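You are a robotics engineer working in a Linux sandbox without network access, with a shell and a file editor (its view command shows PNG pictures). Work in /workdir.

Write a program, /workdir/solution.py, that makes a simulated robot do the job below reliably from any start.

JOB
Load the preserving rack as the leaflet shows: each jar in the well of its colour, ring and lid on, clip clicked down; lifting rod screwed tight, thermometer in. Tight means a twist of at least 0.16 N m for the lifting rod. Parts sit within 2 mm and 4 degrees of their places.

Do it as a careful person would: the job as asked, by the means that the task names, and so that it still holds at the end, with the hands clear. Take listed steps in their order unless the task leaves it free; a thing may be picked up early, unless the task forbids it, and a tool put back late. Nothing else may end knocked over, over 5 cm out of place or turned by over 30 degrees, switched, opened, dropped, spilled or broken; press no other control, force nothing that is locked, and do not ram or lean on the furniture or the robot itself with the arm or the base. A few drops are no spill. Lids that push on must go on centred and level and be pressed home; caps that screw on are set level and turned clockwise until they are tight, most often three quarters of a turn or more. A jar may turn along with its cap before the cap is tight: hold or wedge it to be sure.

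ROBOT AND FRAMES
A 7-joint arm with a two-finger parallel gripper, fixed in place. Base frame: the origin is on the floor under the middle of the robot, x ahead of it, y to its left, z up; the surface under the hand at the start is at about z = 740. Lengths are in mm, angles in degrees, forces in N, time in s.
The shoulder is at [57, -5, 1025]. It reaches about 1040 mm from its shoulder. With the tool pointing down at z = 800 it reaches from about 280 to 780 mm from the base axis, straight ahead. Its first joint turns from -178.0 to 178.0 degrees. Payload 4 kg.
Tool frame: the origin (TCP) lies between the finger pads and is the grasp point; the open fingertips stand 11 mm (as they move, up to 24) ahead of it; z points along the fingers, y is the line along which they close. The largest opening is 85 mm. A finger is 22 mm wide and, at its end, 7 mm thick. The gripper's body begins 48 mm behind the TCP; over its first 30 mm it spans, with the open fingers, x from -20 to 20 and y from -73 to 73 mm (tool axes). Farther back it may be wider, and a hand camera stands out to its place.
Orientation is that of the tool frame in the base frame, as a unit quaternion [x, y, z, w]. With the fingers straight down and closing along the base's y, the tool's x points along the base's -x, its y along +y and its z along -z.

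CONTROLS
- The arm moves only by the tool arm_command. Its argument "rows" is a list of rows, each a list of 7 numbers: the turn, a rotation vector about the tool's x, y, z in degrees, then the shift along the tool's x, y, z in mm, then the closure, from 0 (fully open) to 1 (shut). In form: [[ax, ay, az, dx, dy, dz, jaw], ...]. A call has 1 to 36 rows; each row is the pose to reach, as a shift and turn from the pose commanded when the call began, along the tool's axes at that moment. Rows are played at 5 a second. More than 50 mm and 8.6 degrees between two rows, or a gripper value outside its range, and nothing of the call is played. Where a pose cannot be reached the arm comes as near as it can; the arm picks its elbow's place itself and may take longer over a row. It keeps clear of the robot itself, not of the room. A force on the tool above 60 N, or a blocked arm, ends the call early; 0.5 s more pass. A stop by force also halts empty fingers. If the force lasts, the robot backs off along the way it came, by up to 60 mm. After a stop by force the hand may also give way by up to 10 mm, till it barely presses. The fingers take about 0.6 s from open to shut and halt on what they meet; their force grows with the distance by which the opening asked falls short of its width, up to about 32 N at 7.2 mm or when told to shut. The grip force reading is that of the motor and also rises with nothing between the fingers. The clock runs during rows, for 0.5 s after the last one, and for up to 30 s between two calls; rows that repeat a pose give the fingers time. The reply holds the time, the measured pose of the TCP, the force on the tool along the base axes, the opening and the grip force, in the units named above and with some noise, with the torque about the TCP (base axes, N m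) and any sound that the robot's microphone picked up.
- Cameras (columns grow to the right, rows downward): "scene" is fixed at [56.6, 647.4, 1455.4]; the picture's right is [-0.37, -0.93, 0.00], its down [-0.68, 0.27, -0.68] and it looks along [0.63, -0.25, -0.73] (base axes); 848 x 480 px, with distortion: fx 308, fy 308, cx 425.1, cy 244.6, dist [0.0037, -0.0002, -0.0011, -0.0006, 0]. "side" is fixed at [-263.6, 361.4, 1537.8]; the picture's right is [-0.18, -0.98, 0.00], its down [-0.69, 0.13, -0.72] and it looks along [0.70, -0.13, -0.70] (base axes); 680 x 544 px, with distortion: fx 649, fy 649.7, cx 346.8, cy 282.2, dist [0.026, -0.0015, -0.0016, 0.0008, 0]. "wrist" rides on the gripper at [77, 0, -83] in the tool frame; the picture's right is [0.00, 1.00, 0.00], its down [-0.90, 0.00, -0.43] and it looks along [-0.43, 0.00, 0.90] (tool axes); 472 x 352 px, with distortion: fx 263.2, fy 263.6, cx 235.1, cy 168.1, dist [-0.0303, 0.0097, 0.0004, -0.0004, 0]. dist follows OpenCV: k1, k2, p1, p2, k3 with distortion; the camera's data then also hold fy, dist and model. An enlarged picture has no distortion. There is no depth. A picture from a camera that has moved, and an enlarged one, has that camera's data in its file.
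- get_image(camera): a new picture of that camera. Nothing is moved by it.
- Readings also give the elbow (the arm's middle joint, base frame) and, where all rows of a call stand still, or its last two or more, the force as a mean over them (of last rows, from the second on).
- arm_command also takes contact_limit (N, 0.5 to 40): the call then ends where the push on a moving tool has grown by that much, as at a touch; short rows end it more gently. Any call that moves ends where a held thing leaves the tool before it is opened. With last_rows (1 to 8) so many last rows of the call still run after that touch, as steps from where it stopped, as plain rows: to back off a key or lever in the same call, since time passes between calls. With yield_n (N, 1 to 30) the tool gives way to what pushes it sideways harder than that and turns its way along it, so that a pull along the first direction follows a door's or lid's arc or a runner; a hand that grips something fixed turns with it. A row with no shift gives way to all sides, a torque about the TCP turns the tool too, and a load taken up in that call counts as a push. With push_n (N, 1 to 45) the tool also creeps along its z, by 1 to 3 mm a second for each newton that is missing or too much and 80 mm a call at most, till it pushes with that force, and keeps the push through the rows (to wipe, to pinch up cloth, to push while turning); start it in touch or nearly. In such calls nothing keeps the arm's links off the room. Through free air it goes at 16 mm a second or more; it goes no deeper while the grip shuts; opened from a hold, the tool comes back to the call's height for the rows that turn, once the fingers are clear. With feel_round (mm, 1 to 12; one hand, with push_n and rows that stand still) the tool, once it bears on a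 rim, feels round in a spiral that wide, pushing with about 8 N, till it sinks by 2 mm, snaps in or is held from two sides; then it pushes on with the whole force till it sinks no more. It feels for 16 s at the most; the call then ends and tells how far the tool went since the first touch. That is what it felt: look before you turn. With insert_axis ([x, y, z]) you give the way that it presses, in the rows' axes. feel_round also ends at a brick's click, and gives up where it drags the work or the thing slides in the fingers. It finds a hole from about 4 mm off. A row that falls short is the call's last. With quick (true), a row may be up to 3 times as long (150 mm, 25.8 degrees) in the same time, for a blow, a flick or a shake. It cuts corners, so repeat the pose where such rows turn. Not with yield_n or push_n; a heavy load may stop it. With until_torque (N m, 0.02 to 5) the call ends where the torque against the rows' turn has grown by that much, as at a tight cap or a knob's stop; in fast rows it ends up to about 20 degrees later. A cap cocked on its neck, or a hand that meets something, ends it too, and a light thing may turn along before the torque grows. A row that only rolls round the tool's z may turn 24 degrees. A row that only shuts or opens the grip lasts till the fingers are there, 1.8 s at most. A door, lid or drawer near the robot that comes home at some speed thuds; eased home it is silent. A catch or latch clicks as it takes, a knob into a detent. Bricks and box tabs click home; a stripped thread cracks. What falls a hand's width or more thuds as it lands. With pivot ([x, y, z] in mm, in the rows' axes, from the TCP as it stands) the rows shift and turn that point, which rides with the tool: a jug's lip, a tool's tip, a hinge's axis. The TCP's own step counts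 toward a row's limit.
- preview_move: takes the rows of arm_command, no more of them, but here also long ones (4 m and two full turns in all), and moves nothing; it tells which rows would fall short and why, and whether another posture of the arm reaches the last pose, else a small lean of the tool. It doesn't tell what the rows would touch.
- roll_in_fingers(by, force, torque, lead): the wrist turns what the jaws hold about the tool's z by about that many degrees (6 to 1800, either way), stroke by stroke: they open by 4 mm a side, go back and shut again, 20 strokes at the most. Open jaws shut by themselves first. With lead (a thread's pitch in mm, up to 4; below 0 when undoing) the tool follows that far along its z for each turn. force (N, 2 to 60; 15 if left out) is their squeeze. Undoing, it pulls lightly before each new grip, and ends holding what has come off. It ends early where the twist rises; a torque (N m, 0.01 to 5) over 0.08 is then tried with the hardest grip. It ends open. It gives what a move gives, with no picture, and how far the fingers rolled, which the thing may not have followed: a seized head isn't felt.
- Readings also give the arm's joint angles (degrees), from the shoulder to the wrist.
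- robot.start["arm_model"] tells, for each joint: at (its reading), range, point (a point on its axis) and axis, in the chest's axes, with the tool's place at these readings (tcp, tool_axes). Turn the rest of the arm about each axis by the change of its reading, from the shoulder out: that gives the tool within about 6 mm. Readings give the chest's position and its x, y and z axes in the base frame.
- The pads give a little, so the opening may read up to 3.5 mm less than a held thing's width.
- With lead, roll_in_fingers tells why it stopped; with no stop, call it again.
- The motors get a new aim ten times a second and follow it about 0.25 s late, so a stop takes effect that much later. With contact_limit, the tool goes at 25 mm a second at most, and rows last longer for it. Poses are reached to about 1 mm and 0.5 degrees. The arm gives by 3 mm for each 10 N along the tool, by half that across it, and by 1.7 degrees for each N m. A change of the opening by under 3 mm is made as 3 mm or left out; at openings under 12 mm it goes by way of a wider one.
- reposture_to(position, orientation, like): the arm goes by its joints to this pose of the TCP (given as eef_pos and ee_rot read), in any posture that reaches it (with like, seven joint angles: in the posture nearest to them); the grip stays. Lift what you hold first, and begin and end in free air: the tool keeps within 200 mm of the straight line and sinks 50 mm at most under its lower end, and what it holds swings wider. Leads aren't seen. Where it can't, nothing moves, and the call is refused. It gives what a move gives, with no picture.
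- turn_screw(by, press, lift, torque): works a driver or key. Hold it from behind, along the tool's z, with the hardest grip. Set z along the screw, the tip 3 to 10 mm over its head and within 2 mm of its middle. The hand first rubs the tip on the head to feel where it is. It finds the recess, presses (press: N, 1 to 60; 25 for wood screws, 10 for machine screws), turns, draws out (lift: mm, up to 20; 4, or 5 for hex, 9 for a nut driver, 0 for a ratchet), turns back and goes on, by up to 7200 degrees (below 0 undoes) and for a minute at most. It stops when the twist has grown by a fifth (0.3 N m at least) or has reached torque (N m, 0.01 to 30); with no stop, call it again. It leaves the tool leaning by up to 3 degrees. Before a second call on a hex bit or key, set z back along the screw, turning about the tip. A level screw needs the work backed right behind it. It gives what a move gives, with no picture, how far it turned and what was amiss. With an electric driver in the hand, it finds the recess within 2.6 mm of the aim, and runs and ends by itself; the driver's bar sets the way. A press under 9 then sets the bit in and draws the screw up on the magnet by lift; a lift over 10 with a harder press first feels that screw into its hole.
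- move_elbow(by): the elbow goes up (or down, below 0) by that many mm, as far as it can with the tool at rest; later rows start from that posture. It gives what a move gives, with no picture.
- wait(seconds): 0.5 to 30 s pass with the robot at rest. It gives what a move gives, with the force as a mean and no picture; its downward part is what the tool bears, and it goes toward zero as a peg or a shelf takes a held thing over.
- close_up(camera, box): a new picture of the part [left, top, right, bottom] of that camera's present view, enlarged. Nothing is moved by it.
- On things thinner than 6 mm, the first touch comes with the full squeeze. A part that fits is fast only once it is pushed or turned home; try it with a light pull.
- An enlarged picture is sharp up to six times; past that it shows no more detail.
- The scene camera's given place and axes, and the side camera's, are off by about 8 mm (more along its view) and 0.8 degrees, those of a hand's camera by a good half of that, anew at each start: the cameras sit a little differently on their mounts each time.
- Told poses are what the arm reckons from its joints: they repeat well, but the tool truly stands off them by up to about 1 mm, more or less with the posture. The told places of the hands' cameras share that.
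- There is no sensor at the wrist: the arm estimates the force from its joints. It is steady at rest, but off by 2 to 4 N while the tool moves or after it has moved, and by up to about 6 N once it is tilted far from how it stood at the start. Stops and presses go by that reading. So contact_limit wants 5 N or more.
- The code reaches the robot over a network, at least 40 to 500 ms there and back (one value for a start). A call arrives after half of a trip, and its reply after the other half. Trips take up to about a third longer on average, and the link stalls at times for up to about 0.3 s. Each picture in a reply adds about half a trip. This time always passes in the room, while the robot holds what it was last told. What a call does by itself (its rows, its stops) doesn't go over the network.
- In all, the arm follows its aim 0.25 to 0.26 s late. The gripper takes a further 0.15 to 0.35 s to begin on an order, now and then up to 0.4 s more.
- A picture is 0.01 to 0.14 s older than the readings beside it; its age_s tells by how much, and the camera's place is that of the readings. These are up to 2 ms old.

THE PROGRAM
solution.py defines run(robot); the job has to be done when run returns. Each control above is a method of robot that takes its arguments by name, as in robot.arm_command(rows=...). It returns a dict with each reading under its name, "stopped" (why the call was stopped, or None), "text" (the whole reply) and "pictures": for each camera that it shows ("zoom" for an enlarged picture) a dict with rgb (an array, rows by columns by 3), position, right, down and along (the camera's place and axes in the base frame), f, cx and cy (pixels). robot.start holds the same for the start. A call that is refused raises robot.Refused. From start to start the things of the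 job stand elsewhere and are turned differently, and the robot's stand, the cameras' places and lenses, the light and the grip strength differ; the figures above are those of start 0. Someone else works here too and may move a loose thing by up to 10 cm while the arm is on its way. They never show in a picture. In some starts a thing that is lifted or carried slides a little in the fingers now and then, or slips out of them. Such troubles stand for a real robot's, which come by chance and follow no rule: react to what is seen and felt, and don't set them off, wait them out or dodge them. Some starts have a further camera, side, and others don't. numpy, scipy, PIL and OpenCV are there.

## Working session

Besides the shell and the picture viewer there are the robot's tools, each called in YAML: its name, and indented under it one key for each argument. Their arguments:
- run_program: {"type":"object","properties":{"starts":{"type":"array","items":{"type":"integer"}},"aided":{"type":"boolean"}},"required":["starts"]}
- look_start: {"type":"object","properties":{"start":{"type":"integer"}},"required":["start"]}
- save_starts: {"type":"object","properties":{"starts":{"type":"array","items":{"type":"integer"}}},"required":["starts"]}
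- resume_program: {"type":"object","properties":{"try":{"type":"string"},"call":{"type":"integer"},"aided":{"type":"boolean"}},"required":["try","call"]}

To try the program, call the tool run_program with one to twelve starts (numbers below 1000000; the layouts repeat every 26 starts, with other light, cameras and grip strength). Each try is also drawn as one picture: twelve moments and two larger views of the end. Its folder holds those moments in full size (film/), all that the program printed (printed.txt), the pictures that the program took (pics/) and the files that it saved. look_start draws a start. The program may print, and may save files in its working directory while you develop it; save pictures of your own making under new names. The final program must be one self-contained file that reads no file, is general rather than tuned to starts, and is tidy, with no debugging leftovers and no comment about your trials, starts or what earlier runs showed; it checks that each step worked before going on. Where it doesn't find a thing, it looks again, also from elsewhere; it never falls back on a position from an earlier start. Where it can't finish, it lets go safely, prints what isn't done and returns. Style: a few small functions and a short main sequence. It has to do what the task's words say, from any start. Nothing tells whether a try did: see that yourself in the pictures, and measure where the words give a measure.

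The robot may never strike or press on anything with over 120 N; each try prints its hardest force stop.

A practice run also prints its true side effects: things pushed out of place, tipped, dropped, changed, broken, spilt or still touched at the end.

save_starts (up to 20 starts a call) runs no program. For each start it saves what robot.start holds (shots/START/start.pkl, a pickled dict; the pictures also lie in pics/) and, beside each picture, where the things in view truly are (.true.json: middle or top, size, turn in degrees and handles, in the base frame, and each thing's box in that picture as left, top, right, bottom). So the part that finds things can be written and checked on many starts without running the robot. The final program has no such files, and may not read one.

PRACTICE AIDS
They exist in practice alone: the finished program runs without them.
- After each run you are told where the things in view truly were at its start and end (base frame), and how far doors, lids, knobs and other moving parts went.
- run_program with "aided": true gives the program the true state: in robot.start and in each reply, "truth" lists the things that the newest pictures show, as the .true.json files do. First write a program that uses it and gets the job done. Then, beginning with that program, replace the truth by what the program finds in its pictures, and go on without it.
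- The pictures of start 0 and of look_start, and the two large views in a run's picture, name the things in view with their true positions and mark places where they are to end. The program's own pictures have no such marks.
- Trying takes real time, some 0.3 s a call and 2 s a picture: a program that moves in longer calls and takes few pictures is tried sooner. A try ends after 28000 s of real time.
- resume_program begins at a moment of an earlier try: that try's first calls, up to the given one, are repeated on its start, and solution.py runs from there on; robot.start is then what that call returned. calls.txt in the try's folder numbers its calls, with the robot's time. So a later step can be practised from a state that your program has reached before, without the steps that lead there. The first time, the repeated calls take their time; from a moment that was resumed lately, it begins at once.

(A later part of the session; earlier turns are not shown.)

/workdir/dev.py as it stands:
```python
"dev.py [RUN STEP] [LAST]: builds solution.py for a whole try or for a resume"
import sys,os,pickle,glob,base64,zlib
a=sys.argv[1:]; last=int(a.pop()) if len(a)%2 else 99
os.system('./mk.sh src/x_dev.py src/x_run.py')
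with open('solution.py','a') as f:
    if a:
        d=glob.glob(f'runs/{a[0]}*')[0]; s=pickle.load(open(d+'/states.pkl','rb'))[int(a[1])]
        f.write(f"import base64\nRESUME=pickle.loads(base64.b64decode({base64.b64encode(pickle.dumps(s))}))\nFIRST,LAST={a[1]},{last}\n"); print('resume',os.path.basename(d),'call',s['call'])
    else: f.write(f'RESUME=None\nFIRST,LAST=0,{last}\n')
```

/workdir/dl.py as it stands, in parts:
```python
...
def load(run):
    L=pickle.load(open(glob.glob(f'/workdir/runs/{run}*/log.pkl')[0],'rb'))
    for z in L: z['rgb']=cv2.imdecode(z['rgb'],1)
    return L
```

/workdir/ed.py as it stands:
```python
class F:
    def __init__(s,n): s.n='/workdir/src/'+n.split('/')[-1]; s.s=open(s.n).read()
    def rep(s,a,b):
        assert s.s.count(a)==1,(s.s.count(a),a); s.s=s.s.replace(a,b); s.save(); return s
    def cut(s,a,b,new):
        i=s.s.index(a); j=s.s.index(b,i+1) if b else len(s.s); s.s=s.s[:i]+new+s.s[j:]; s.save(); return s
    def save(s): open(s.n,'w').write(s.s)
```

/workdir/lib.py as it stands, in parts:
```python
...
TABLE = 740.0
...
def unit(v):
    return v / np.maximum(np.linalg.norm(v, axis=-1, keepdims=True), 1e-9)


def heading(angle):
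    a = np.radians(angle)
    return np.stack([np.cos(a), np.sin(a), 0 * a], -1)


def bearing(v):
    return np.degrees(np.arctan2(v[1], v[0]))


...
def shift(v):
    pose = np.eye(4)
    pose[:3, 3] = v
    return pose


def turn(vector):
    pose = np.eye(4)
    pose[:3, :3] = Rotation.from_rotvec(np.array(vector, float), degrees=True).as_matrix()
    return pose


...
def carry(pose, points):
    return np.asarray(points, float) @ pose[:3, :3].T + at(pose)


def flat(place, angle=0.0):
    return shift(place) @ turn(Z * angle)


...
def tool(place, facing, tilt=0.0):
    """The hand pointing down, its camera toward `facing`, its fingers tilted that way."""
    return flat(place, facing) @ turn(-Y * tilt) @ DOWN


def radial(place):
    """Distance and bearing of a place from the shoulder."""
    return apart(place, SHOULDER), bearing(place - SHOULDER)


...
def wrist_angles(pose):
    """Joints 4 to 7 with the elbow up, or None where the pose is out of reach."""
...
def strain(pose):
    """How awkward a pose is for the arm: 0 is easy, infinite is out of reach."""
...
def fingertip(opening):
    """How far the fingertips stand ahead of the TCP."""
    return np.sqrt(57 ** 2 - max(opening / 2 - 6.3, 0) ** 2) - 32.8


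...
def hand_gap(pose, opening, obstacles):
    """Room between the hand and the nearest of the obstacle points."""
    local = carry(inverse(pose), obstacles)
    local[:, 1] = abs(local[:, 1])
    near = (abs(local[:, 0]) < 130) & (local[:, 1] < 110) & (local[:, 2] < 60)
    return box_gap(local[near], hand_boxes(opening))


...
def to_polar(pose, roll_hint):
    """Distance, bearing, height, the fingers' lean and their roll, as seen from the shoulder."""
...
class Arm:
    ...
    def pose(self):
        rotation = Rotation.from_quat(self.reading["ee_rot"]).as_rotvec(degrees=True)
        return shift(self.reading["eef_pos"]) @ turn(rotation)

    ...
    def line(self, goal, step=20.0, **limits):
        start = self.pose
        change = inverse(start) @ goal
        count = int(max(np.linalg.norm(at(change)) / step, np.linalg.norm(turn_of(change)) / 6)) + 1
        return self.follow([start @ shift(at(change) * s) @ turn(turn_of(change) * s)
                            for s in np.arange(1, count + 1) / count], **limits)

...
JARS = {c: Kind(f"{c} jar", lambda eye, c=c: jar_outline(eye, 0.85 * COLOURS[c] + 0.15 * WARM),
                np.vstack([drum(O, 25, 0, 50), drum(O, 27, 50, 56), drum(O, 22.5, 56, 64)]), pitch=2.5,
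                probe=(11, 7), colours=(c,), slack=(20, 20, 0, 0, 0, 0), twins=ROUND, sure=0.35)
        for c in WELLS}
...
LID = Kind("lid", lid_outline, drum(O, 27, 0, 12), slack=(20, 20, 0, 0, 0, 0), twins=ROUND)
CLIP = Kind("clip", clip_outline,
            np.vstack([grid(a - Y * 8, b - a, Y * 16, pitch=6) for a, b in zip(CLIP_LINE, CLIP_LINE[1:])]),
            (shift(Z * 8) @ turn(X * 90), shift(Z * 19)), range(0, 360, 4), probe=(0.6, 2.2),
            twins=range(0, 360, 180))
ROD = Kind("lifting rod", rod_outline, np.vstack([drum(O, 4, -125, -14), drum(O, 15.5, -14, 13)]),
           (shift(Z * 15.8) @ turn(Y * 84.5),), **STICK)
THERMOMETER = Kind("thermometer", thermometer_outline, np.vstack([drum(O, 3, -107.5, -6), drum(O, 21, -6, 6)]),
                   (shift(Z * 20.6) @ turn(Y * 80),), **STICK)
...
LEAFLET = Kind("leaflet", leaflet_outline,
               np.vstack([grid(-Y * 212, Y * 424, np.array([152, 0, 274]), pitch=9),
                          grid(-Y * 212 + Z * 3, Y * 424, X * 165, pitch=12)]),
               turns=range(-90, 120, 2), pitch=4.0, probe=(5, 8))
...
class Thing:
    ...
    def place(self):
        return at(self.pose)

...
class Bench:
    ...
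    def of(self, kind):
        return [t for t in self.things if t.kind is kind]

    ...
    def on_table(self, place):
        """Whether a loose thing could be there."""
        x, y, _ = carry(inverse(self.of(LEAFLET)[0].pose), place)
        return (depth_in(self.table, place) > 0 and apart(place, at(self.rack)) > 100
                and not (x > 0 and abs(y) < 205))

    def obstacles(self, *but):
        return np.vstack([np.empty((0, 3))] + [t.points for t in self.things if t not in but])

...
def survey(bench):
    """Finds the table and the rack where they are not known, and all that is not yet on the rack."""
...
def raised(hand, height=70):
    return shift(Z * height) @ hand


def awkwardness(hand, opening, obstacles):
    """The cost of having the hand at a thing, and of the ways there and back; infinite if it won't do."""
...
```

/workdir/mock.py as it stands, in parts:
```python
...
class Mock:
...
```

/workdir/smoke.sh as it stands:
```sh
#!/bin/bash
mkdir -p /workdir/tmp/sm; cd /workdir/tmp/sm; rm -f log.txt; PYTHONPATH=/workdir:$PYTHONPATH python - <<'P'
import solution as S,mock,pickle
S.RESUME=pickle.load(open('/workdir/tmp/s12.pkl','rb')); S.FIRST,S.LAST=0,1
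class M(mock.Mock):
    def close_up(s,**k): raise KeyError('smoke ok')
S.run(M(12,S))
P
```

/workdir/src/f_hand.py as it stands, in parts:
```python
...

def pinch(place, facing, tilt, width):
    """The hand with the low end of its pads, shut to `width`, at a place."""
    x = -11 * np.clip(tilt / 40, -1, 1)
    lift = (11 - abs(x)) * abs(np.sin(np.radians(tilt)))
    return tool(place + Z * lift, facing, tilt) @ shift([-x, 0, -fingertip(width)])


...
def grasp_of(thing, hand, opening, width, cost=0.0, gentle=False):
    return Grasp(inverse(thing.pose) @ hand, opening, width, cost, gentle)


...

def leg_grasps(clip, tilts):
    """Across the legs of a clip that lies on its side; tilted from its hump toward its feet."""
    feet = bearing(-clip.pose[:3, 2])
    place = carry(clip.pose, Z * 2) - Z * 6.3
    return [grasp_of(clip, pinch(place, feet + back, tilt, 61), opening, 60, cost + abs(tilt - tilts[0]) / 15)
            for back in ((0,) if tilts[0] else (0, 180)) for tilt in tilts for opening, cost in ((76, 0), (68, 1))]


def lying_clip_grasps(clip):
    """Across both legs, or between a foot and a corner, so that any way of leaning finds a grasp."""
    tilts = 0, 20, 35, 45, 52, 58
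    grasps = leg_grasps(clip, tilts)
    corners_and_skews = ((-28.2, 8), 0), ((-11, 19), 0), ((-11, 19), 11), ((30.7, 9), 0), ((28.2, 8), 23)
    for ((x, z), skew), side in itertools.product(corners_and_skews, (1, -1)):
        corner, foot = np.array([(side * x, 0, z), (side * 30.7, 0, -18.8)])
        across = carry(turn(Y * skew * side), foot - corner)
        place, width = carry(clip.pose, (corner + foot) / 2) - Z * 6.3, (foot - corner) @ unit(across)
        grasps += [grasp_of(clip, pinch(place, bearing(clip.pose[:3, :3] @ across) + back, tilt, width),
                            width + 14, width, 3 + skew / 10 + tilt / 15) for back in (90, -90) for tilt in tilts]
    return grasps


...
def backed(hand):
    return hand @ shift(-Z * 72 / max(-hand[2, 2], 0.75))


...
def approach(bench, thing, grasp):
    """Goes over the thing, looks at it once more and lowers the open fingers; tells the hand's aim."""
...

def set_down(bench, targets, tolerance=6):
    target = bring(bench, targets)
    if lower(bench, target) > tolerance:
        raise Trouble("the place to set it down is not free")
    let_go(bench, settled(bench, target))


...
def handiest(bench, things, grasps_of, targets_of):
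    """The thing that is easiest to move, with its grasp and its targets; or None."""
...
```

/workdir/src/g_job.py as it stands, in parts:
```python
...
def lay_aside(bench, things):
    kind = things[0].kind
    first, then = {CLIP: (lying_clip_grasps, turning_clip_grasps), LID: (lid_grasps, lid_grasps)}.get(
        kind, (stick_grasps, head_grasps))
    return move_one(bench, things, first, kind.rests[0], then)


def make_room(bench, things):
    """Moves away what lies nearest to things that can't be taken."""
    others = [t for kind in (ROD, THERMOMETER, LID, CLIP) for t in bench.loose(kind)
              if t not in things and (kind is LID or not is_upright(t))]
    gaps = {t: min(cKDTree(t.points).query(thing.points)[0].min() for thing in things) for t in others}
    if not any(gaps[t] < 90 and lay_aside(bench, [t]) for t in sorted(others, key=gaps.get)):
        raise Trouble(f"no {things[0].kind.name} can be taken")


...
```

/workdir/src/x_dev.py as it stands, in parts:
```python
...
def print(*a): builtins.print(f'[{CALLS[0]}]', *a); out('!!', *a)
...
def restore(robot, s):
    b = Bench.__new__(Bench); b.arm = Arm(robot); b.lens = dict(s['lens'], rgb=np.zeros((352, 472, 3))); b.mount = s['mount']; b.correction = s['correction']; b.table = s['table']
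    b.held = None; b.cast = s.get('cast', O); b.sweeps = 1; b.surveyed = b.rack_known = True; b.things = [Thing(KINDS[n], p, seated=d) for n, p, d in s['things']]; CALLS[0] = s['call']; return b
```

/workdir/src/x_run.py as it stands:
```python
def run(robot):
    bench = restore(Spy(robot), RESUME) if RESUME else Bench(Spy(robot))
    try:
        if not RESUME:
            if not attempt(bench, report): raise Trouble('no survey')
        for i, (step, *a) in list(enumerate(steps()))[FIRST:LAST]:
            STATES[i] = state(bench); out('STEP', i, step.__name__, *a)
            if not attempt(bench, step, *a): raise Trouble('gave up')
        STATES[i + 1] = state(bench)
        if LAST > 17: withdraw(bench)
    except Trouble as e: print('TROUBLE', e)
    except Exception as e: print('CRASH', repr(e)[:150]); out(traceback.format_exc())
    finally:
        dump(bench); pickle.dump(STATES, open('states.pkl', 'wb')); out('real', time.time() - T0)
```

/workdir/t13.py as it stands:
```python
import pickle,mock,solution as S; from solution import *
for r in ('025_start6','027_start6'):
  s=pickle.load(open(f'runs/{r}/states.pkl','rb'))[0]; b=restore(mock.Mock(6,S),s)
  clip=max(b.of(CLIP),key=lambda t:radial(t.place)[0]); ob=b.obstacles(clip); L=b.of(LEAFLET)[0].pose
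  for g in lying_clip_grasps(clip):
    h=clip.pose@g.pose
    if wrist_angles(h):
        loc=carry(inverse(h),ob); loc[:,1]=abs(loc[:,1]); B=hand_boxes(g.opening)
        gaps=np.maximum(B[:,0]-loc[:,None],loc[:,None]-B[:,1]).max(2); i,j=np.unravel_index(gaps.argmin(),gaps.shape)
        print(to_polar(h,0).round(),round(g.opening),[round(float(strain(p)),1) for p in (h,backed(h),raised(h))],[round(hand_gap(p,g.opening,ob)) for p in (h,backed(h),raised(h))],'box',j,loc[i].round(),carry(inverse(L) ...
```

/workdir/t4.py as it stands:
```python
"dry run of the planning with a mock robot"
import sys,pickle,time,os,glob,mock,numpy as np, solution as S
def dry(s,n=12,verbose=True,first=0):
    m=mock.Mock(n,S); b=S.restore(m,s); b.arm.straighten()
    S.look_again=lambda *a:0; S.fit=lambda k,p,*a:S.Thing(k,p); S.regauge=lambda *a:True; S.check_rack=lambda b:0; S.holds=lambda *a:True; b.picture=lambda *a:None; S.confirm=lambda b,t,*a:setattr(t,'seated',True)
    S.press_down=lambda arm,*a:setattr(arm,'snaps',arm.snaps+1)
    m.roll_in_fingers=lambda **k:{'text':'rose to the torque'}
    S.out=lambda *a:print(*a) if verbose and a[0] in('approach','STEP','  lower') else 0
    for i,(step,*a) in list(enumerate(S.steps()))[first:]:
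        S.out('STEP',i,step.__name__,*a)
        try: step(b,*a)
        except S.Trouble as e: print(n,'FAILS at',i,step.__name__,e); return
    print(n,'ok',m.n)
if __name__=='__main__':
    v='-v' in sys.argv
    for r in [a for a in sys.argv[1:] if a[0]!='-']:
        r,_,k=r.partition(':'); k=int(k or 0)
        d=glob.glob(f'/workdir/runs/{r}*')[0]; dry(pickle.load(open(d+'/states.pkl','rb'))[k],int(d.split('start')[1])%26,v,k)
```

```bash
cd /workdir; python - <<'P'
from ed import F
f=F('f_hand.py')
f.rep('''def pinch(place, facing, tilt, width):
    """The hand with the low end of its pads, shut to `width`, at a place."""
    x = -11 * np.clip(tilt / 40, -1, 1)
    lift = (11 - abs(x)) * abs(np.sin(np.radians(tilt)))
    return tool(place + Z * lift, facing, tilt) @ shift([-x, 0, -fingertip(width)])
''','''def pinch(place, facing, tilt, width, lean=0):
    """The hand with the low end of its pads, shut to `width`, at a place; it may lean to a side."""
    x = -11 * np.clip(tilt / 40, -1, 1)
    lift = abs(np.sin(np.radians([tilt, lean]))) @ [11 - abs(x), width / 2 + 4]
    return (shift(place + Z * lift) @ turn(heading(facing) * lean) @ tool(O, facing, tilt)
            @ shift([-x, 0, -fingertip(width)]))
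''')
f.rep('''        grasps += [grasp_of(clip, pinch(place, bearing(clip.pose[:3, :3] @ across) + back, tilt, width),
                            width + 14, width, 3 + skew / 10 + tilt / 15) for back in (90, -90) for tilt in tilts]
''','''        for back, tilt, lean in itertools.product((90, -90), tilts, (0, -9, 9)):
            hand = pinch(place, bearing(clip.pose[:3, :3] @ across) + back, tilt, width, lean)
            grasps.append(grasp_of(clip, hand, width + 12, width, 3 + (skew + 2 * abs(lean)) / 10 + tilt / 15))
''')
f.rep("def set_down(bench, targets, tolerance=6):","def set_down(bench, targets, tolerance=8):")
P
python dev.py; python t13.py | cut -c1-110; python t4.py 027_start6 025_start6; ./smoke.sh
```

```text
[169] [942.  23. 767. -16. -50. -29.] 77 [0.3, 0.5, 0.2] [-18, 2, -5] box 4 [  2.  49. -82.] [  48. -212.   86
[169] [942.  23. 761. -25. -53. -25.] 77 [0.5, 0.7, 0.2] [-18, -6, -14] box 4 [ -2.  29. -82.] [  35. -212.   
[169] [940.  23. 766. -19. -55. -30.] 77 [0.4, 1.5, 0.2] [-19, 2, -6] box 4 [  1.  52. -84.] [  43. -203.   78
[169] [934.  23. 764.  -5. -45.  -7.] 68 [0.3, 0.6, 0.3] [-12, 13, -3] box 4 [ -1.  56. -67.] [  39. -212.   7
[169] [934.  23. 768. -13. -44.  -3.] 68 [0.8, 0.1, 0.7] [-18, 7, -9] box 4 [  2.  46. -69.] [  39. -212.   70
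[169] [933.  23. 768.   2. -46. -11.] 68 [0.0, 0.8, 0.0] [-3, 24, 2] box 4 [-11.  66. -57.] [  39. -212.   70.
[169] [931.  23. 763.  -6. -52.  -7.] 68 [0.9, 2.3, 0.7] [-14, 15, -5] box 4 [  1.  54. -63.] [  35. -212.   6
[169] [932.  23. 767. -13. -51.  -3.] 68 [0.5, 1.2, 0.3] [-16, 10, -9] box 4 [  4.  45. -65.] [  35. -212.   6
[169] [931.  23. 767.   0. -53. -11.] 68 [1.2, 2.0, 0.8] [-6, 24, 2] box 4 [-10.  63. -54.] [  35. -212.   63.
[169] [929.  23. 762.  -7. -58.  -7.] 68 [2.5, 2.7, 1.5] [-13, 16, -6] box 4 [  1.  53. -61.] [  30. -212.   5
[169] [929.  23. 766. -13. -57.  -2.] 68 [1.5, 2.8, 0.9] [-16, 12, -9] box 4 [  3.  52. -66.] [  30. -203.   5
[169] [929.  23. 766.  -1. -58. -12.] 68 [2.0, 2.7, 2.4] [-6, 22, 1] box 4 [ -2.  63. -54.] [  35. -212.   63.
[169] [934.  23. 764.   3. -45.   4.] 67 [0.2, 0.7, 0.1] [-4, 21, 2] box 4 [ -9.  63. -53.] [  30. -212.   55.
[169] [933.  23. 768.  -4. -46.   8.] 67 [0.0, 0.7, 0.0] [-11, 15, -3] box 4 [  2.  55. -59.] [  35. -212.   6
[169] [934.  23. 768.  10. -44.   1.] 67 [0.5, 0.3, 0.4] [3, 30, 10] box 3 [-20.  70. -42.] [  30. -212.   55.
[169] [931.  23. 763.   4. -52.   4.] 67 [1.1, 2.2, 0.7] [-4, 24, 2] box 4 [ -0.  63. -53.] [  30. -212.   55.
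[169] [931.  23. 767.  -3. -52.   8.] 67 [1.1, 2.1, 0.8] [-8, 19, -3] box 4 [ 12.  55. -57.] [  35. -212.   63
[169] [931.  23. 767.  10. -52.  -0.] 67 [0.7, 1.6, 0.5] [1, 21, 10] box 3 [-21.  68. -42.] [  26. -212.   47.
[169] [929.  23. 762.   4. -58.   4.] 67 [2.2, 2.7, 1.8] [-3, 18, 3] box 4 [ 16.  64. -52.] [  35. -212.   63.
[169] [929.  23. 766.  -2. -58.   9.] 67 [2.1, 2.7, 2.3] [-5, 22, 0] box 4 [ 11.  55. -53.] [  30. -212.   55.
[169] [929.  23. 766.  10. -58.  -1.] 67 [2.0, 2.8, 1.3] [0, 13, 11] box 3 [-15.  68. -42.] [  26. -212.   47.
[169] [915.  21. 766.  35. -47.  47.] 40 [1.2, 0.3, 0.7] [-8, 19, 37] box 7 [-46.  10. -97.] [ -62. -350.   40
[169] [961.  24. 767.  14. -51.  26.] 37 [1.3, 0.6, 1.0] [-7, 22, 5] box 4 [  5.  59. -67.] [  35. -212.   63.
[169] [960.  24. 764.  22. -54.  22.] 37 [1.4, 0.7, 0.8] [3, 28, 13] box 4 [ 17.  69. -61.] [  39. -212.   70.
[169] [959.  24. 766.  17. -56.  27.] 37 [0.6, 1.6, 0.3] [-6, 24, 6] box 4 [ 14.  59. -65.] [  35. -212.   63.
[98] [943.  23. 767. -16. -50. -29.] 77 [0.3, 0.5, 0.2] [-18, 1, -5] box 4 [  2.  49. -82.] [  48. -212.   86.
[98] [942.  23. 761. -25. -52. -25.] 77 [0.6, 0.7, 0.2] [-18, -6, -14] box 4 [ -2.  28. -83.] [  35. -212.   6
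[98] [941.  23. 766. -20. -55. -30.] 77 [0.3, 1.4, 0.2] [-19, 1, -6] box 4 [  1.  51. -84.] [  43. -203.   78.
[98] [935.  23. 764.  -6. -45.  -7.] 68 [0.4, 0.6, 0.3] [-12, 12, -3] box 4 [ -1.  56. -67.] [  39. -212.   70
[98] [935.  23. 768. -13. -44.  -4.] 68 [0.9, 0.1, 0.8] [-19, 7, -9] box 4 [  1.  45. -69.] [  39. -212.   70.
[98] [934.  23. 768.   1. -46. -11.] 68 [0.0, 0.8, 0.0] [-3, 23, 1] box 4 [-11.  65. -57.] [  39. -212.   70.]
[98] [932.  23. 763.  -7. -52.  -7.] 68 [0.9, 2.2, 0.6] [-14, 14, -5] box 4 [  1.  54. -63.] [  35. -212.   63
[98] [932.  23. 767. -13. -51.  -3.] 68 [0.5, 1.1, 0.2] [-17, 10, -9] box 4 [  3.  45. -65.] [  35. -212.   63
[98] [932.  23. 767.  -0. -53. -11.] 68 [1.2, 1.9, 0.8] [-6, 24, 1] box 4 [-10.  62. -55.] [  35. -212.   63.]
[98] [930.  23. 762.  -7. -58.  -7.] 68 [2.4, 2.7, 1.4] [-13, 16, -5] box 4 [  1.  52. -61.] [  30. -212.   55
[98] [930.  23. 766. -13. -57.  -3.] 68 [1.4, 2.8, 0.9] [-16, 12, -9] box 4 [  2.  52. -66.] [  30. -203.   55
[98] [929.  23. 766.  -2. -58. -12.] 68 [2.0, 2.7, 2.2] [-6, 23, 0] box 4 [ -2.  62. -54.] [  35. -212.   63.]
[98] [934.  23. 764.   3. -45.   4.] 67 [0.2, 0.7, 0.2] [-4, 21, 2] box 4 [ -9.  63. -54.] [  30. -212.   55.]
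[98] [934.  23. 768.  -4. -46.   7.] 67 [0.1, 0.7, 0.0] [-11, 14, -3] box 4 [  2.  55. -59.] [  35. -212.   63
[98] [935.  23. 768.  10. -45.   0.] 67 [0.5, 0.4, 0.5] [2, 30, 10] box 3 [-20.  70. -43.] [  30. -212.   55.]
[98] [932.  23. 763.   3. -52.   4.] 67 [1.1, 2.2, 0.7] [-4, 24, 2] box 4 [ -1.  63. -53.] [  30. -212.   55.]
[98] [932.  23. 767.  -3. -52.   8.] 67 [1.1, 2.2, 0.8] [-8, 19, -3] box 4 [ 12.  55. -57.] [  35. -212.   63.
[98] [932.  23. 767.  10. -52.  -0.] 67 [0.7, 1.6, 0.5] [1, 21, 10] box 3 [-21.  68. -42.] [  26. -212.   47.]
[98] [930.  23. 762.   4. -58.   4.] 67 [2.2, 2.7, 1.7] [-3, 18, 3] box 4 [  7.  63. -51.] [  30. -212.   55.]
[98] [929.  23. 766.  -2. -58.   9.] 67 [2.1, 2.7, 2.1] [-6, 22, 0] box 4 [ 11.  55. -54.] [  30. -212.   55.]
[98] [930.  23. 766.  10. -58.  -1.] 67 [2.0, 2.8, 1.3] [0, 14, 11] box 3 [-15.  68. -43.] [  26. -212.   47.]
[98] [915.  21. 766.  35. -47.  47.] 40 [1.1, 0.3, 0.7] [-8, 19, 37] box 7 [-47.   8. -99.] [ -66. -349.   40.
[98] [962.  24. 767.  13. -51.  26.] 37 [1.3, 0.7, 1.0] [-7, 22, 5] box 4 [ 13.  58. -69.] [  39. -212.   70.]
[98] [960.  24. 766.  16. -56.  27.] 37 [0.6, 1.6, 0.3] [-6, 24, 6] box 4 [ 14.  59. -65.] [  35. -212.   63.]
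6 FAILS at 15 seat_clip no way to bring the clip to its place
6 ok 366
[3] CRASH KeyError('smoke ok')
```

```bash
cd /workdir; python - <<'P'
from ed import F
f=F('f_hand.py')
f.rep('''def pinch(place, facing, tilt, width, lean=0):
    """The hand with the low end of its pads, shut to `width`, at a place; it may lean to a side."""
    x = -11 * np.clip(tilt / 40, -1, 1)
    lift = abs(np.sin(np.radians([tilt, lean]))) @ [11 - abs(x), width / 2 + 4]
    return (shift(place + Z * lift) @ turn(heading(facing) * lean) @ tool(O, facing, tilt)
            @ shift([-x, 0, -fingertip(width)]))
''','''def pinch(place, facing, tilt, width):
    """The hand with the low end of its pads, shut to `width`, at a place."""
    x = -11 * np.clip(tilt / 40, -1, 1)
    lift = (11 - abs(x)) * abs(np.sin(np.radians(tilt)))
    return tool(place + Z * lift, facing, tilt) @ shift([-x, 0, -fingertip(width)])
''')
f.rep('''        for back, tilt, lean in itertools.product((90, -90), tilts, (0, -9, 9)):
            hand = pinch(place, bearing(clip.pose[:3, :3] @ across) + back, tilt, width, lean)
            grasps.append(grasp_of(clip, hand, width + 12, width, 3 + (skew + 2 * abs(lean)) / 10 + tilt / 15))
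''','''        for back, tilt in itertools.product((90, -90), tilts):
            hand = pinch(place, bearing(clip.pose[:3, :3] @ across) + back, tilt, width)
            grasps.append(grasp_of(clip, hand, width + 14, width, 3 + skew / 10 + tilt / 15))
''')
f.rep('''def leg_grasps(''','''def rake_grasps(thing, way):
    """The fingertips stand just over the table behind a part of the thing."""
    grasps, foot = [], thing.place * [1, 1, 0] + Z * (TABLE + 2)
    for behind, side, tilt in itertools.product((10, 20, 30, 45), (0, -12, 12), (0, 20, 35, 45, 52, 58)):
        hand = pinch(foot - unit(way) * behind, radial(foot)[1] + side, tilt, 4)
        if hand_gap(hand, 4, thing.points) > 2:
            grasps.append(grasp_of(thing, hand, 4, 4, behind / 15 + tilt / 30))
    return grasps


def leg_grasps(''')
f=F('g_job.py')
f.rep('''def make_room(bench, things):
    """Moves away what lies nearest to things that can't be taken."""''','''def rake_in(bench, thing):
    """Draws a low thing over free table toward the robot; tells whether it could."""
    others = cKDTree(bench.obstacles(thing))
    for way in 80 * heading(radial(thing.place)[1] + np.array([180, 150, 210, 120, 240])):
        swept = np.vstack([thing.points + way * share for share in (0.25, 0.5, 0.75, 1)])
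        if others.query(swept)[0].min() > 8 and bench.on_table(thing.place + 1.5 * way):
            choice = handiest(bench, [thing], lambda t: rake_grasps(t, way), lambda t: [shift(way) @ t.pose])
            if choice:
                hand = approach(bench, thing, choice[1])
                bench.arm.line(shift(way) @ hand, 8)
                bench.arm.line(backed(bench.arm.pose))
                survey(bench)
                return True
    return False


def make_room(bench, things):
    """Moves away what lies nearest to things that can't be taken, or else rakes one of them in."""''')
f.rep('''    if not any(gaps[t] < 90 and lay_aside(bench, [t]) for t in sorted(others, key=gaps.get)):
        raise''','''    if not (any(gaps[t] < 90 and lay_aside(bench, [t]) for t in sorted(others, key=gaps.get))
            or any(t.place[2] > TABLE + 4 * (t.kind in JARS.values()) - 2 and rake_in(bench, t) for t in things)):
        raise''')
f.rep("t.place[2] > TABLE + 4 * (t.kind in JARS.values()) - 2 and rake_in","t.kind in (CLIP, LID, ROD, THERMOMETER) and rake_in")
P
sed -i 's/S.check_rack=lambda b:0;/S.check_rack=lambda b:0; S.survey=lambda b:(print("RAKE"),[setattr(t,"pose",S.shift(-80*S.heading(S.radial(t.place)[1]))@t.pose) for t in [max(b.things[2:],key=lambda t:S.radial(t.place)[0]*(t.kind is S.CLIP))]]);/' t4.py
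python dev.py; python t4.py -v 027_start6 | tail -22; python t4.py 025_start6; ./smoke.sh
```

```text
approach lid polar [611.  -2. 763.  -0.  -0.   2.] open 70 cost 0.0 t 8
  lower [571.  34. 828.   0.   0.  -4.] err [ 0.  0. -6.] [-0. -0.  0.]
STEP 11 seat_lid purple
approach lid polar [714.  12. 763.  -0.  -0.   3.] open 70 cost 0.0 t 8
  lower [664.  35. 828.   0.   0.  -5.] err [ 0.  0. -6.] [-0. -0. -0.]
STEP 12 seat_lid yellow
approach lifting rod polar [652.   5. 765.   0.   0. -64.] open 20 cost 3.0 t 9
  lower [ 692.   17.  767.    1.   -1. -125.] err [ 0. -0. -6.] [-0.  0. -0.]
approach lid polar [715.   3. 763.   0.   0.  -3.] open 70 cost 0.0 t 9
  lower [686.  28. 828.  -0.  -0.   2.] err [ 0.  0. -6.] [-0. -0.  0.]
STEP 13 seat_clip green
approach clip polar [767.   6. 763.  32. -32.  45.] open 76 cost 0.0 t 11
  lower [505.  61. 767. -45.   1.  88.] err [ 0.  0. -6.] [0. 0. 0.]
approach clip polar [505.  60. 794.  -0.  -0.   0.] open 32 cost 0.0 t 11
  lower [571.  34. 845.   0.   0. -79.] err [ 0. -0. -6.] [ 0. -0. -0.]
STEP 14 seat_clip purple
approach clip polar [ 558.    5.  763.  -35.   19. -119.] open 76 cost 0.3 t 13
  lower [505.  61. 765. -50.   2.  88.] err [-0. -0. -6.] [-0. -0.  0.]
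approach clip polar [505.  60. 794.  -0.  -0.   0.] open 32 cost 0.0 t 13
  lower [664.  35. 845.   0.   0. -80.] err [-0.  0. -6.] [ 0. -0. -0.]
STEP 15 seat_clip yellow
6 FAILS at 15 seat_clip no clip can be taken
6 ok 367
[3] CRASH KeyError('smoke ok')
```

```bash
cd /workdir; cat > t13.py <<'P'
import pickle,mock,solution as S; from solution import *
for r in ('027_start6',):
  s=pickle.load(open(f'runs/{r}/states.pkl','rb'))[0]; b=restore(mock.Mock(6,S),s)
  clip=max(b.of(CLIP),key=lambda t:radial(t.place)[0]); ob=b.obstacles(clip); L=b.of(LEAFLET)[0].pose
  others=cKDTree(ob)
  for a in (180,150,210,120,240):
    way=80*heading(radial(clip.place)[1]+a); swept = np.vstack([clip.points + way * share for share in (0.25, 0.5, 0.75, 1)])
    print(a,others.query(swept)[0].min().round(),b.on_table(clip.place+1.5*way))
    for g in rake_grasps(clip,way):
      h=clip.pose@g.pose
      if wrist_angles(h):
        print('  ',to_polar(h,0).round(),round(g.cost,1),[round(float(strain(p)),1) for p in (h,backed(h),raised(h))],[round(hand_gap(p,g.opening,ob)) for p in (h,backed(h),raised(h))],round(awkwardness(shift(way)@h,4,ob),1))
P
python t13.py | cut -c1-110 | head -50
```

```text
[98] 180 18.0 True
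[98] 150 3.0 True
[98]    [962.  22. 766.   1. -52.   1.] 3.7 [0.8, 1.5, 0.3] [4, 33, 11] inf
[98]    [962.  23. 766. -10. -51. -11.] 3.7 [1.1, 0.9, 0.8] [-11, 19, 0] inf
[98]    [962.  22. 766.  12. -51.  13.] 3.7 [1.3, 0.7, 1.0] [18, 44, 21] inf
[98]    [973.  22. 764.   1. -58.   1.] 4.9 [1.2, 2.3, 0.8] [9, 32, 17] inf
[98]    [973.  22. 764.  14. -56.  14.] 4.9 [1.2, 1.7, 0.6] [9, 34, 31] 5.7
[98] 210 1.0 True
[98] 120 3.0 False
[98]    [959.  21. 766.   2. -52.   2.] 4.7 [0.7, 1.5, 0.3] [16, 33, 31] inf
[98]    [960.  21. 766.  13. -50.  14.] 4.7 [1.2, 0.6, 0.9] [4, 39, 43] inf
[98] 240 7.0 True
```

```bash
cd /workdir; python - <<'P'
from ed import F
f=F('f_hand.py')
f.cut('def rake_grasps(','def leg_grasps(','''def rake_grasps(thing, way):
    """The shut fingertips stand just over the table behind a part of the thing."""
    grasps, foot = [], flat(thing.place * [1, 1, 0] + Z * (TABLE + 6), bearing(way))
    for behind, aside, side, tilt in itertools.product(
            range(5, 50, 8), (0, -9, 9), (0, -12, 12), (0, 20, 35, 45, 52, 58)):
        hand = pinch(carry(foot, [-behind, aside, 0]), radial(thing.place)[1] + side, tilt, 0)
        if hand_gap(hand, 0, thing.points) > 2:
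            grasps.append(grasp_of(thing, hand, 0, 0, behind / 15 + abs(aside) / 6 + tilt / 30))
    return grasps


''')
f=F('g_job.py')
f.rep("others.query(swept)[0].min() > 8","others.query(swept)[0].min() > 5")
P
python dev.py; sed -i 's/h,4,ob/h,0,ob/' t13.py; python t13.py | cut -c1-110 | head -50;  python t4.py -v 027_start6 | tail -12
```

```text
[98] 180 18.0 True
[98]    [944.  23. 771.  -0. -45.   0.] 1.8 [0.8, 0.5, 0.8] [-10, 31, 8] 1.6
[98]    [941.  23. 770.  -0. -52.   0.] 2.1 [0.9, 1.7, 0.5] [-11, 34, 13] 3.2
[98]    [941.  23. 770. -11. -51. -12.] 2.1 [0.4, 1.0, 0.2] [-17, 23, 3] 3.0
[98]    [941.  23. 770.  11. -51.  12.] 2.1 [0.4, 1.0, 0.2] [1, 37, 24] 4.2
[98]    [944.  23. 771.   0. -45.   1.] 3.3 [0.8, 0.5, 0.8] [-2, 37, 11] 1.6
[98]    [949.  23. 770.  -0. -52.   0.] 2.6 [0.7, 1.6, 0.4] [-10, 32, 9] 3.0
[98]    [949.  23. 770.  11. -51.  12.] 2.6 [0.4, 0.9, 0.1] [2, 42, 19] 4.7
[98]    [949.  23. 770.   0. -52.   1.] 4.1 [0.7, 1.7, 0.4] [-2, 37, 10] 3.1
[98]    [949.  23. 770. -10. -51. -12.] 4.1 [0.4, 0.9, 0.1] [-14, 24, 0] 2.8
[98]    [949.  23. 770.  11. -51.  13.] 4.1 [0.4, 0.8, 0.1] [10, 40, 21] 5.1
[98]    [957.  23. 770.   0. -52.   1.] 4.6 [0.6, 1.5, 0.2] [-2, 34, 7] 3.7
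[98]    [955.  23. 768.   1. -58.   1.] 4.8 [1.5, 2.4, 1.2] [-3, 35, 8] 4.7
[98]    [957.  23. 770. -10. -51. -12.] 4.6 [0.7, 0.9, 0.5] [-15, 21, -3] 2.7
[98]    [957.  23. 770.  11. -51.  13.] 4.6 [0.8, 0.8, 0.5] [12, 45, 17] 4.7
[98]    [955.  23. 768.  13. -57.  13.] 4.8 [0.8, 2.1, 0.6] [12, 32, 20] inf
[98]    [963.  23. 768.  13. -57.  13.] 5.4 [0.7, 1.9, 0.5] [14, 36, 17] inf
[98]    [971.  23. 768.  13. -57.  13.] 5.9 [1.1, 1.8, 0.5] [15, 36, 18] inf
[98] 150 3.0 True
[98]    [943.  23. 771.   0. -45.   0.] 1.8 [0.7, 0.6, 0.7] [-7, 33, 9] inf
[98]    [941.  23. 770. -11. -51. -12.] 2.1 [0.5, 1.1, 0.2] [-17, 25, 4] inf
[98]    [941.  23. 770.  11. -51.  12.] 2.1 [0.4, 1.0, 0.2] [3, 36, 26] inf
[98]    [939.  23. 771.   0. -45.   1.] 3.3 [0.4, 0.6, 0.4] [-1, 39, 14] inf
[98]    [939.  23. 771.  -9. -44. -11.] 3.3 [0.9, 0.3, 0.9] [-10, 30, 6] inf
[98]    [939.  22. 771.  10. -44.  13.] 3.3 [1.1, 0.2, 1.1] [9, 45, 23] 3.5
[98]    [947.  23. 770.   0. -52.   0.] 2.6 [0.7, 1.7, 0.4] [-4, 36, 10] inf
[98]    [948.  23. 770. -11. -51. -12.] 2.6 [0.3, 0.9, 0.1] [-16, 23, 0] inf
[98]    [948.  23. 770.  11. -51.  13.] 2.6 [0.3, 0.9, 0.1] [8, 40, 22] inf
[98]    [952.  23. 770.  11. -51.  12.] 4.1 [0.5, 0.9, 0.2] [2, 41, 18] inf
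[98]    [946.  22. 771.   1. -45.   1.] 3.9 [1.0, 0.5, 1.0] [3, 40, 15] inf
[98]    [943.  22. 770.   1. -52.   1.] 4.1 [0.8, 2.6, 0.5] [2, 34, 15] inf
[98]    [943.  23. 770. -10. -51. -11.] 4.1 [0.5, 1.1, 0.2] [-9, 28, 6] inf
[98]    [943.  22. 770.  12. -51.  13.] 4.1 [0.3, 0.9, 0.1] [14, 36, 26] 4.8
[98]    [954.  23. 770.   1. -52.   1.] 3.1 [0.6, 1.6, 0.3] [0, 36, 9] inf
[98]    [954.  23. 770. -10. -51. -12.] 3.1 [0.6, 0.9, 0.3] [-13, 23, -2] inf
[98]    [952.  23. 768. -12. -57. -12.] 3.3 [0.9, 2.8, 0.7] [-15, 22, -2] inf
[98]    [955.  22. 770.  12. -51.  13.] 3.1 [0.6, 0.8, 0.4] [13, 43, 18] 5.2
[98]    [952.  22. 768.  13. -57.  13.] 3.3 [0.8, 2.1, 0.6] [12, 30, 23] 6.6
[98]    [959.  23. 770. -11. -51. -12.] 4.6 [0.8, 0.8, 0.6] [-17, 17, -7] inf
[98]    [957.  23. 768.  12. -57.  12.] 4.8 [0.8, 2.1, 0.6] [6, 33, 18] inf
[98]    [950.  22. 770.   1. -52.   1.] 4.6 [0.7, 1.7, 0.4] [6, 35, 15] 5.1
[98]    [950.  22. 770. -10. -51. -11.] 4.6 [0.4, 1.0, 0.1] [-7, 28, 4] inf
[98]    [950.  22. 770.  12. -51.  13.] 4.6 [0.4, 0.8, 0.2] [18, 40, 25] 3.5
[98]    [948.  22. 768.  13. -56.  13.] 4.8 [0.8, 2.8, 0.6] [9, 27, 27] 4.5
[98]    [961.  22. 770.   1. -52.   1.] 3.7 [0.8, 1.5, 0.3] [4, 35, 10] inf
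[98]    [961.  23. 770. -10. -51. -11.] 3.7 [1.0, 0.9, 0.7] [-11, 21, 1] inf
[98]    [959.  23. 768. -11. -57. -11.] 3.9 [0.8, 2.8, 0.6] [-13, 21, 0] inf
[98]    [962.  22. 770.  12. -51.  13.] 3.7 [1.2, 0.7, 0.9] [18, 47, 22] inf
[98]    [959.  22. 768.  13. -57.  13.] 3.9 [0.7, 1.9, 0.5] [15, 33, 21] 6.3
[98]    [957.  22. 770.   1. -52.   1.] 5.2 [0.6, 1.6, 0.2] [10, 36, 17] inf
  lower [686.  28. 845.  -0.  -0. -73.] err [ 0. -0. -6.] [ 0. -0. -0.]
STEP 16 seat_rod
approach lifting rod polar [650.  11. 767.  39. -22.  61.] open 47 cost 0.0 t 16
  lower [671.  13. 877. -19. -35. 152.] err [ 0. -0. -6.] [ 0.  0. -0.]
  lower [621.  31. 891. -28. -27. 134.] err [ 0.  0. -6.] [-0. -0.  0.]
STEP 17 seat_thermometer
approach thermometer polar [870.   5. 776. -13. -34. -21.] open 18 cost 1.4 t 17
  lower [656.   8. 774. -34.   2. -93.] err [ 0.  0. -6.] [ 0.  0. -0.]
approach thermometer polar [655.   4. 768.  45.   0.  91.] open 58 cost 0.0 t 17
  lower [675.  11. 856. -15. -32. 154.] err [ 0.  0. -6.] [0. 0. 0.]
  lower [712.  33. 857. -34.  -7. 102.] err [-0. -0. -6.] [ 0.  0. -0.]
6 ok 372
```

```bash
cd /workdir; python dev.py; ./smoke.sh
```

```text
[3] CRASH KeyError('smoke ok')
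```

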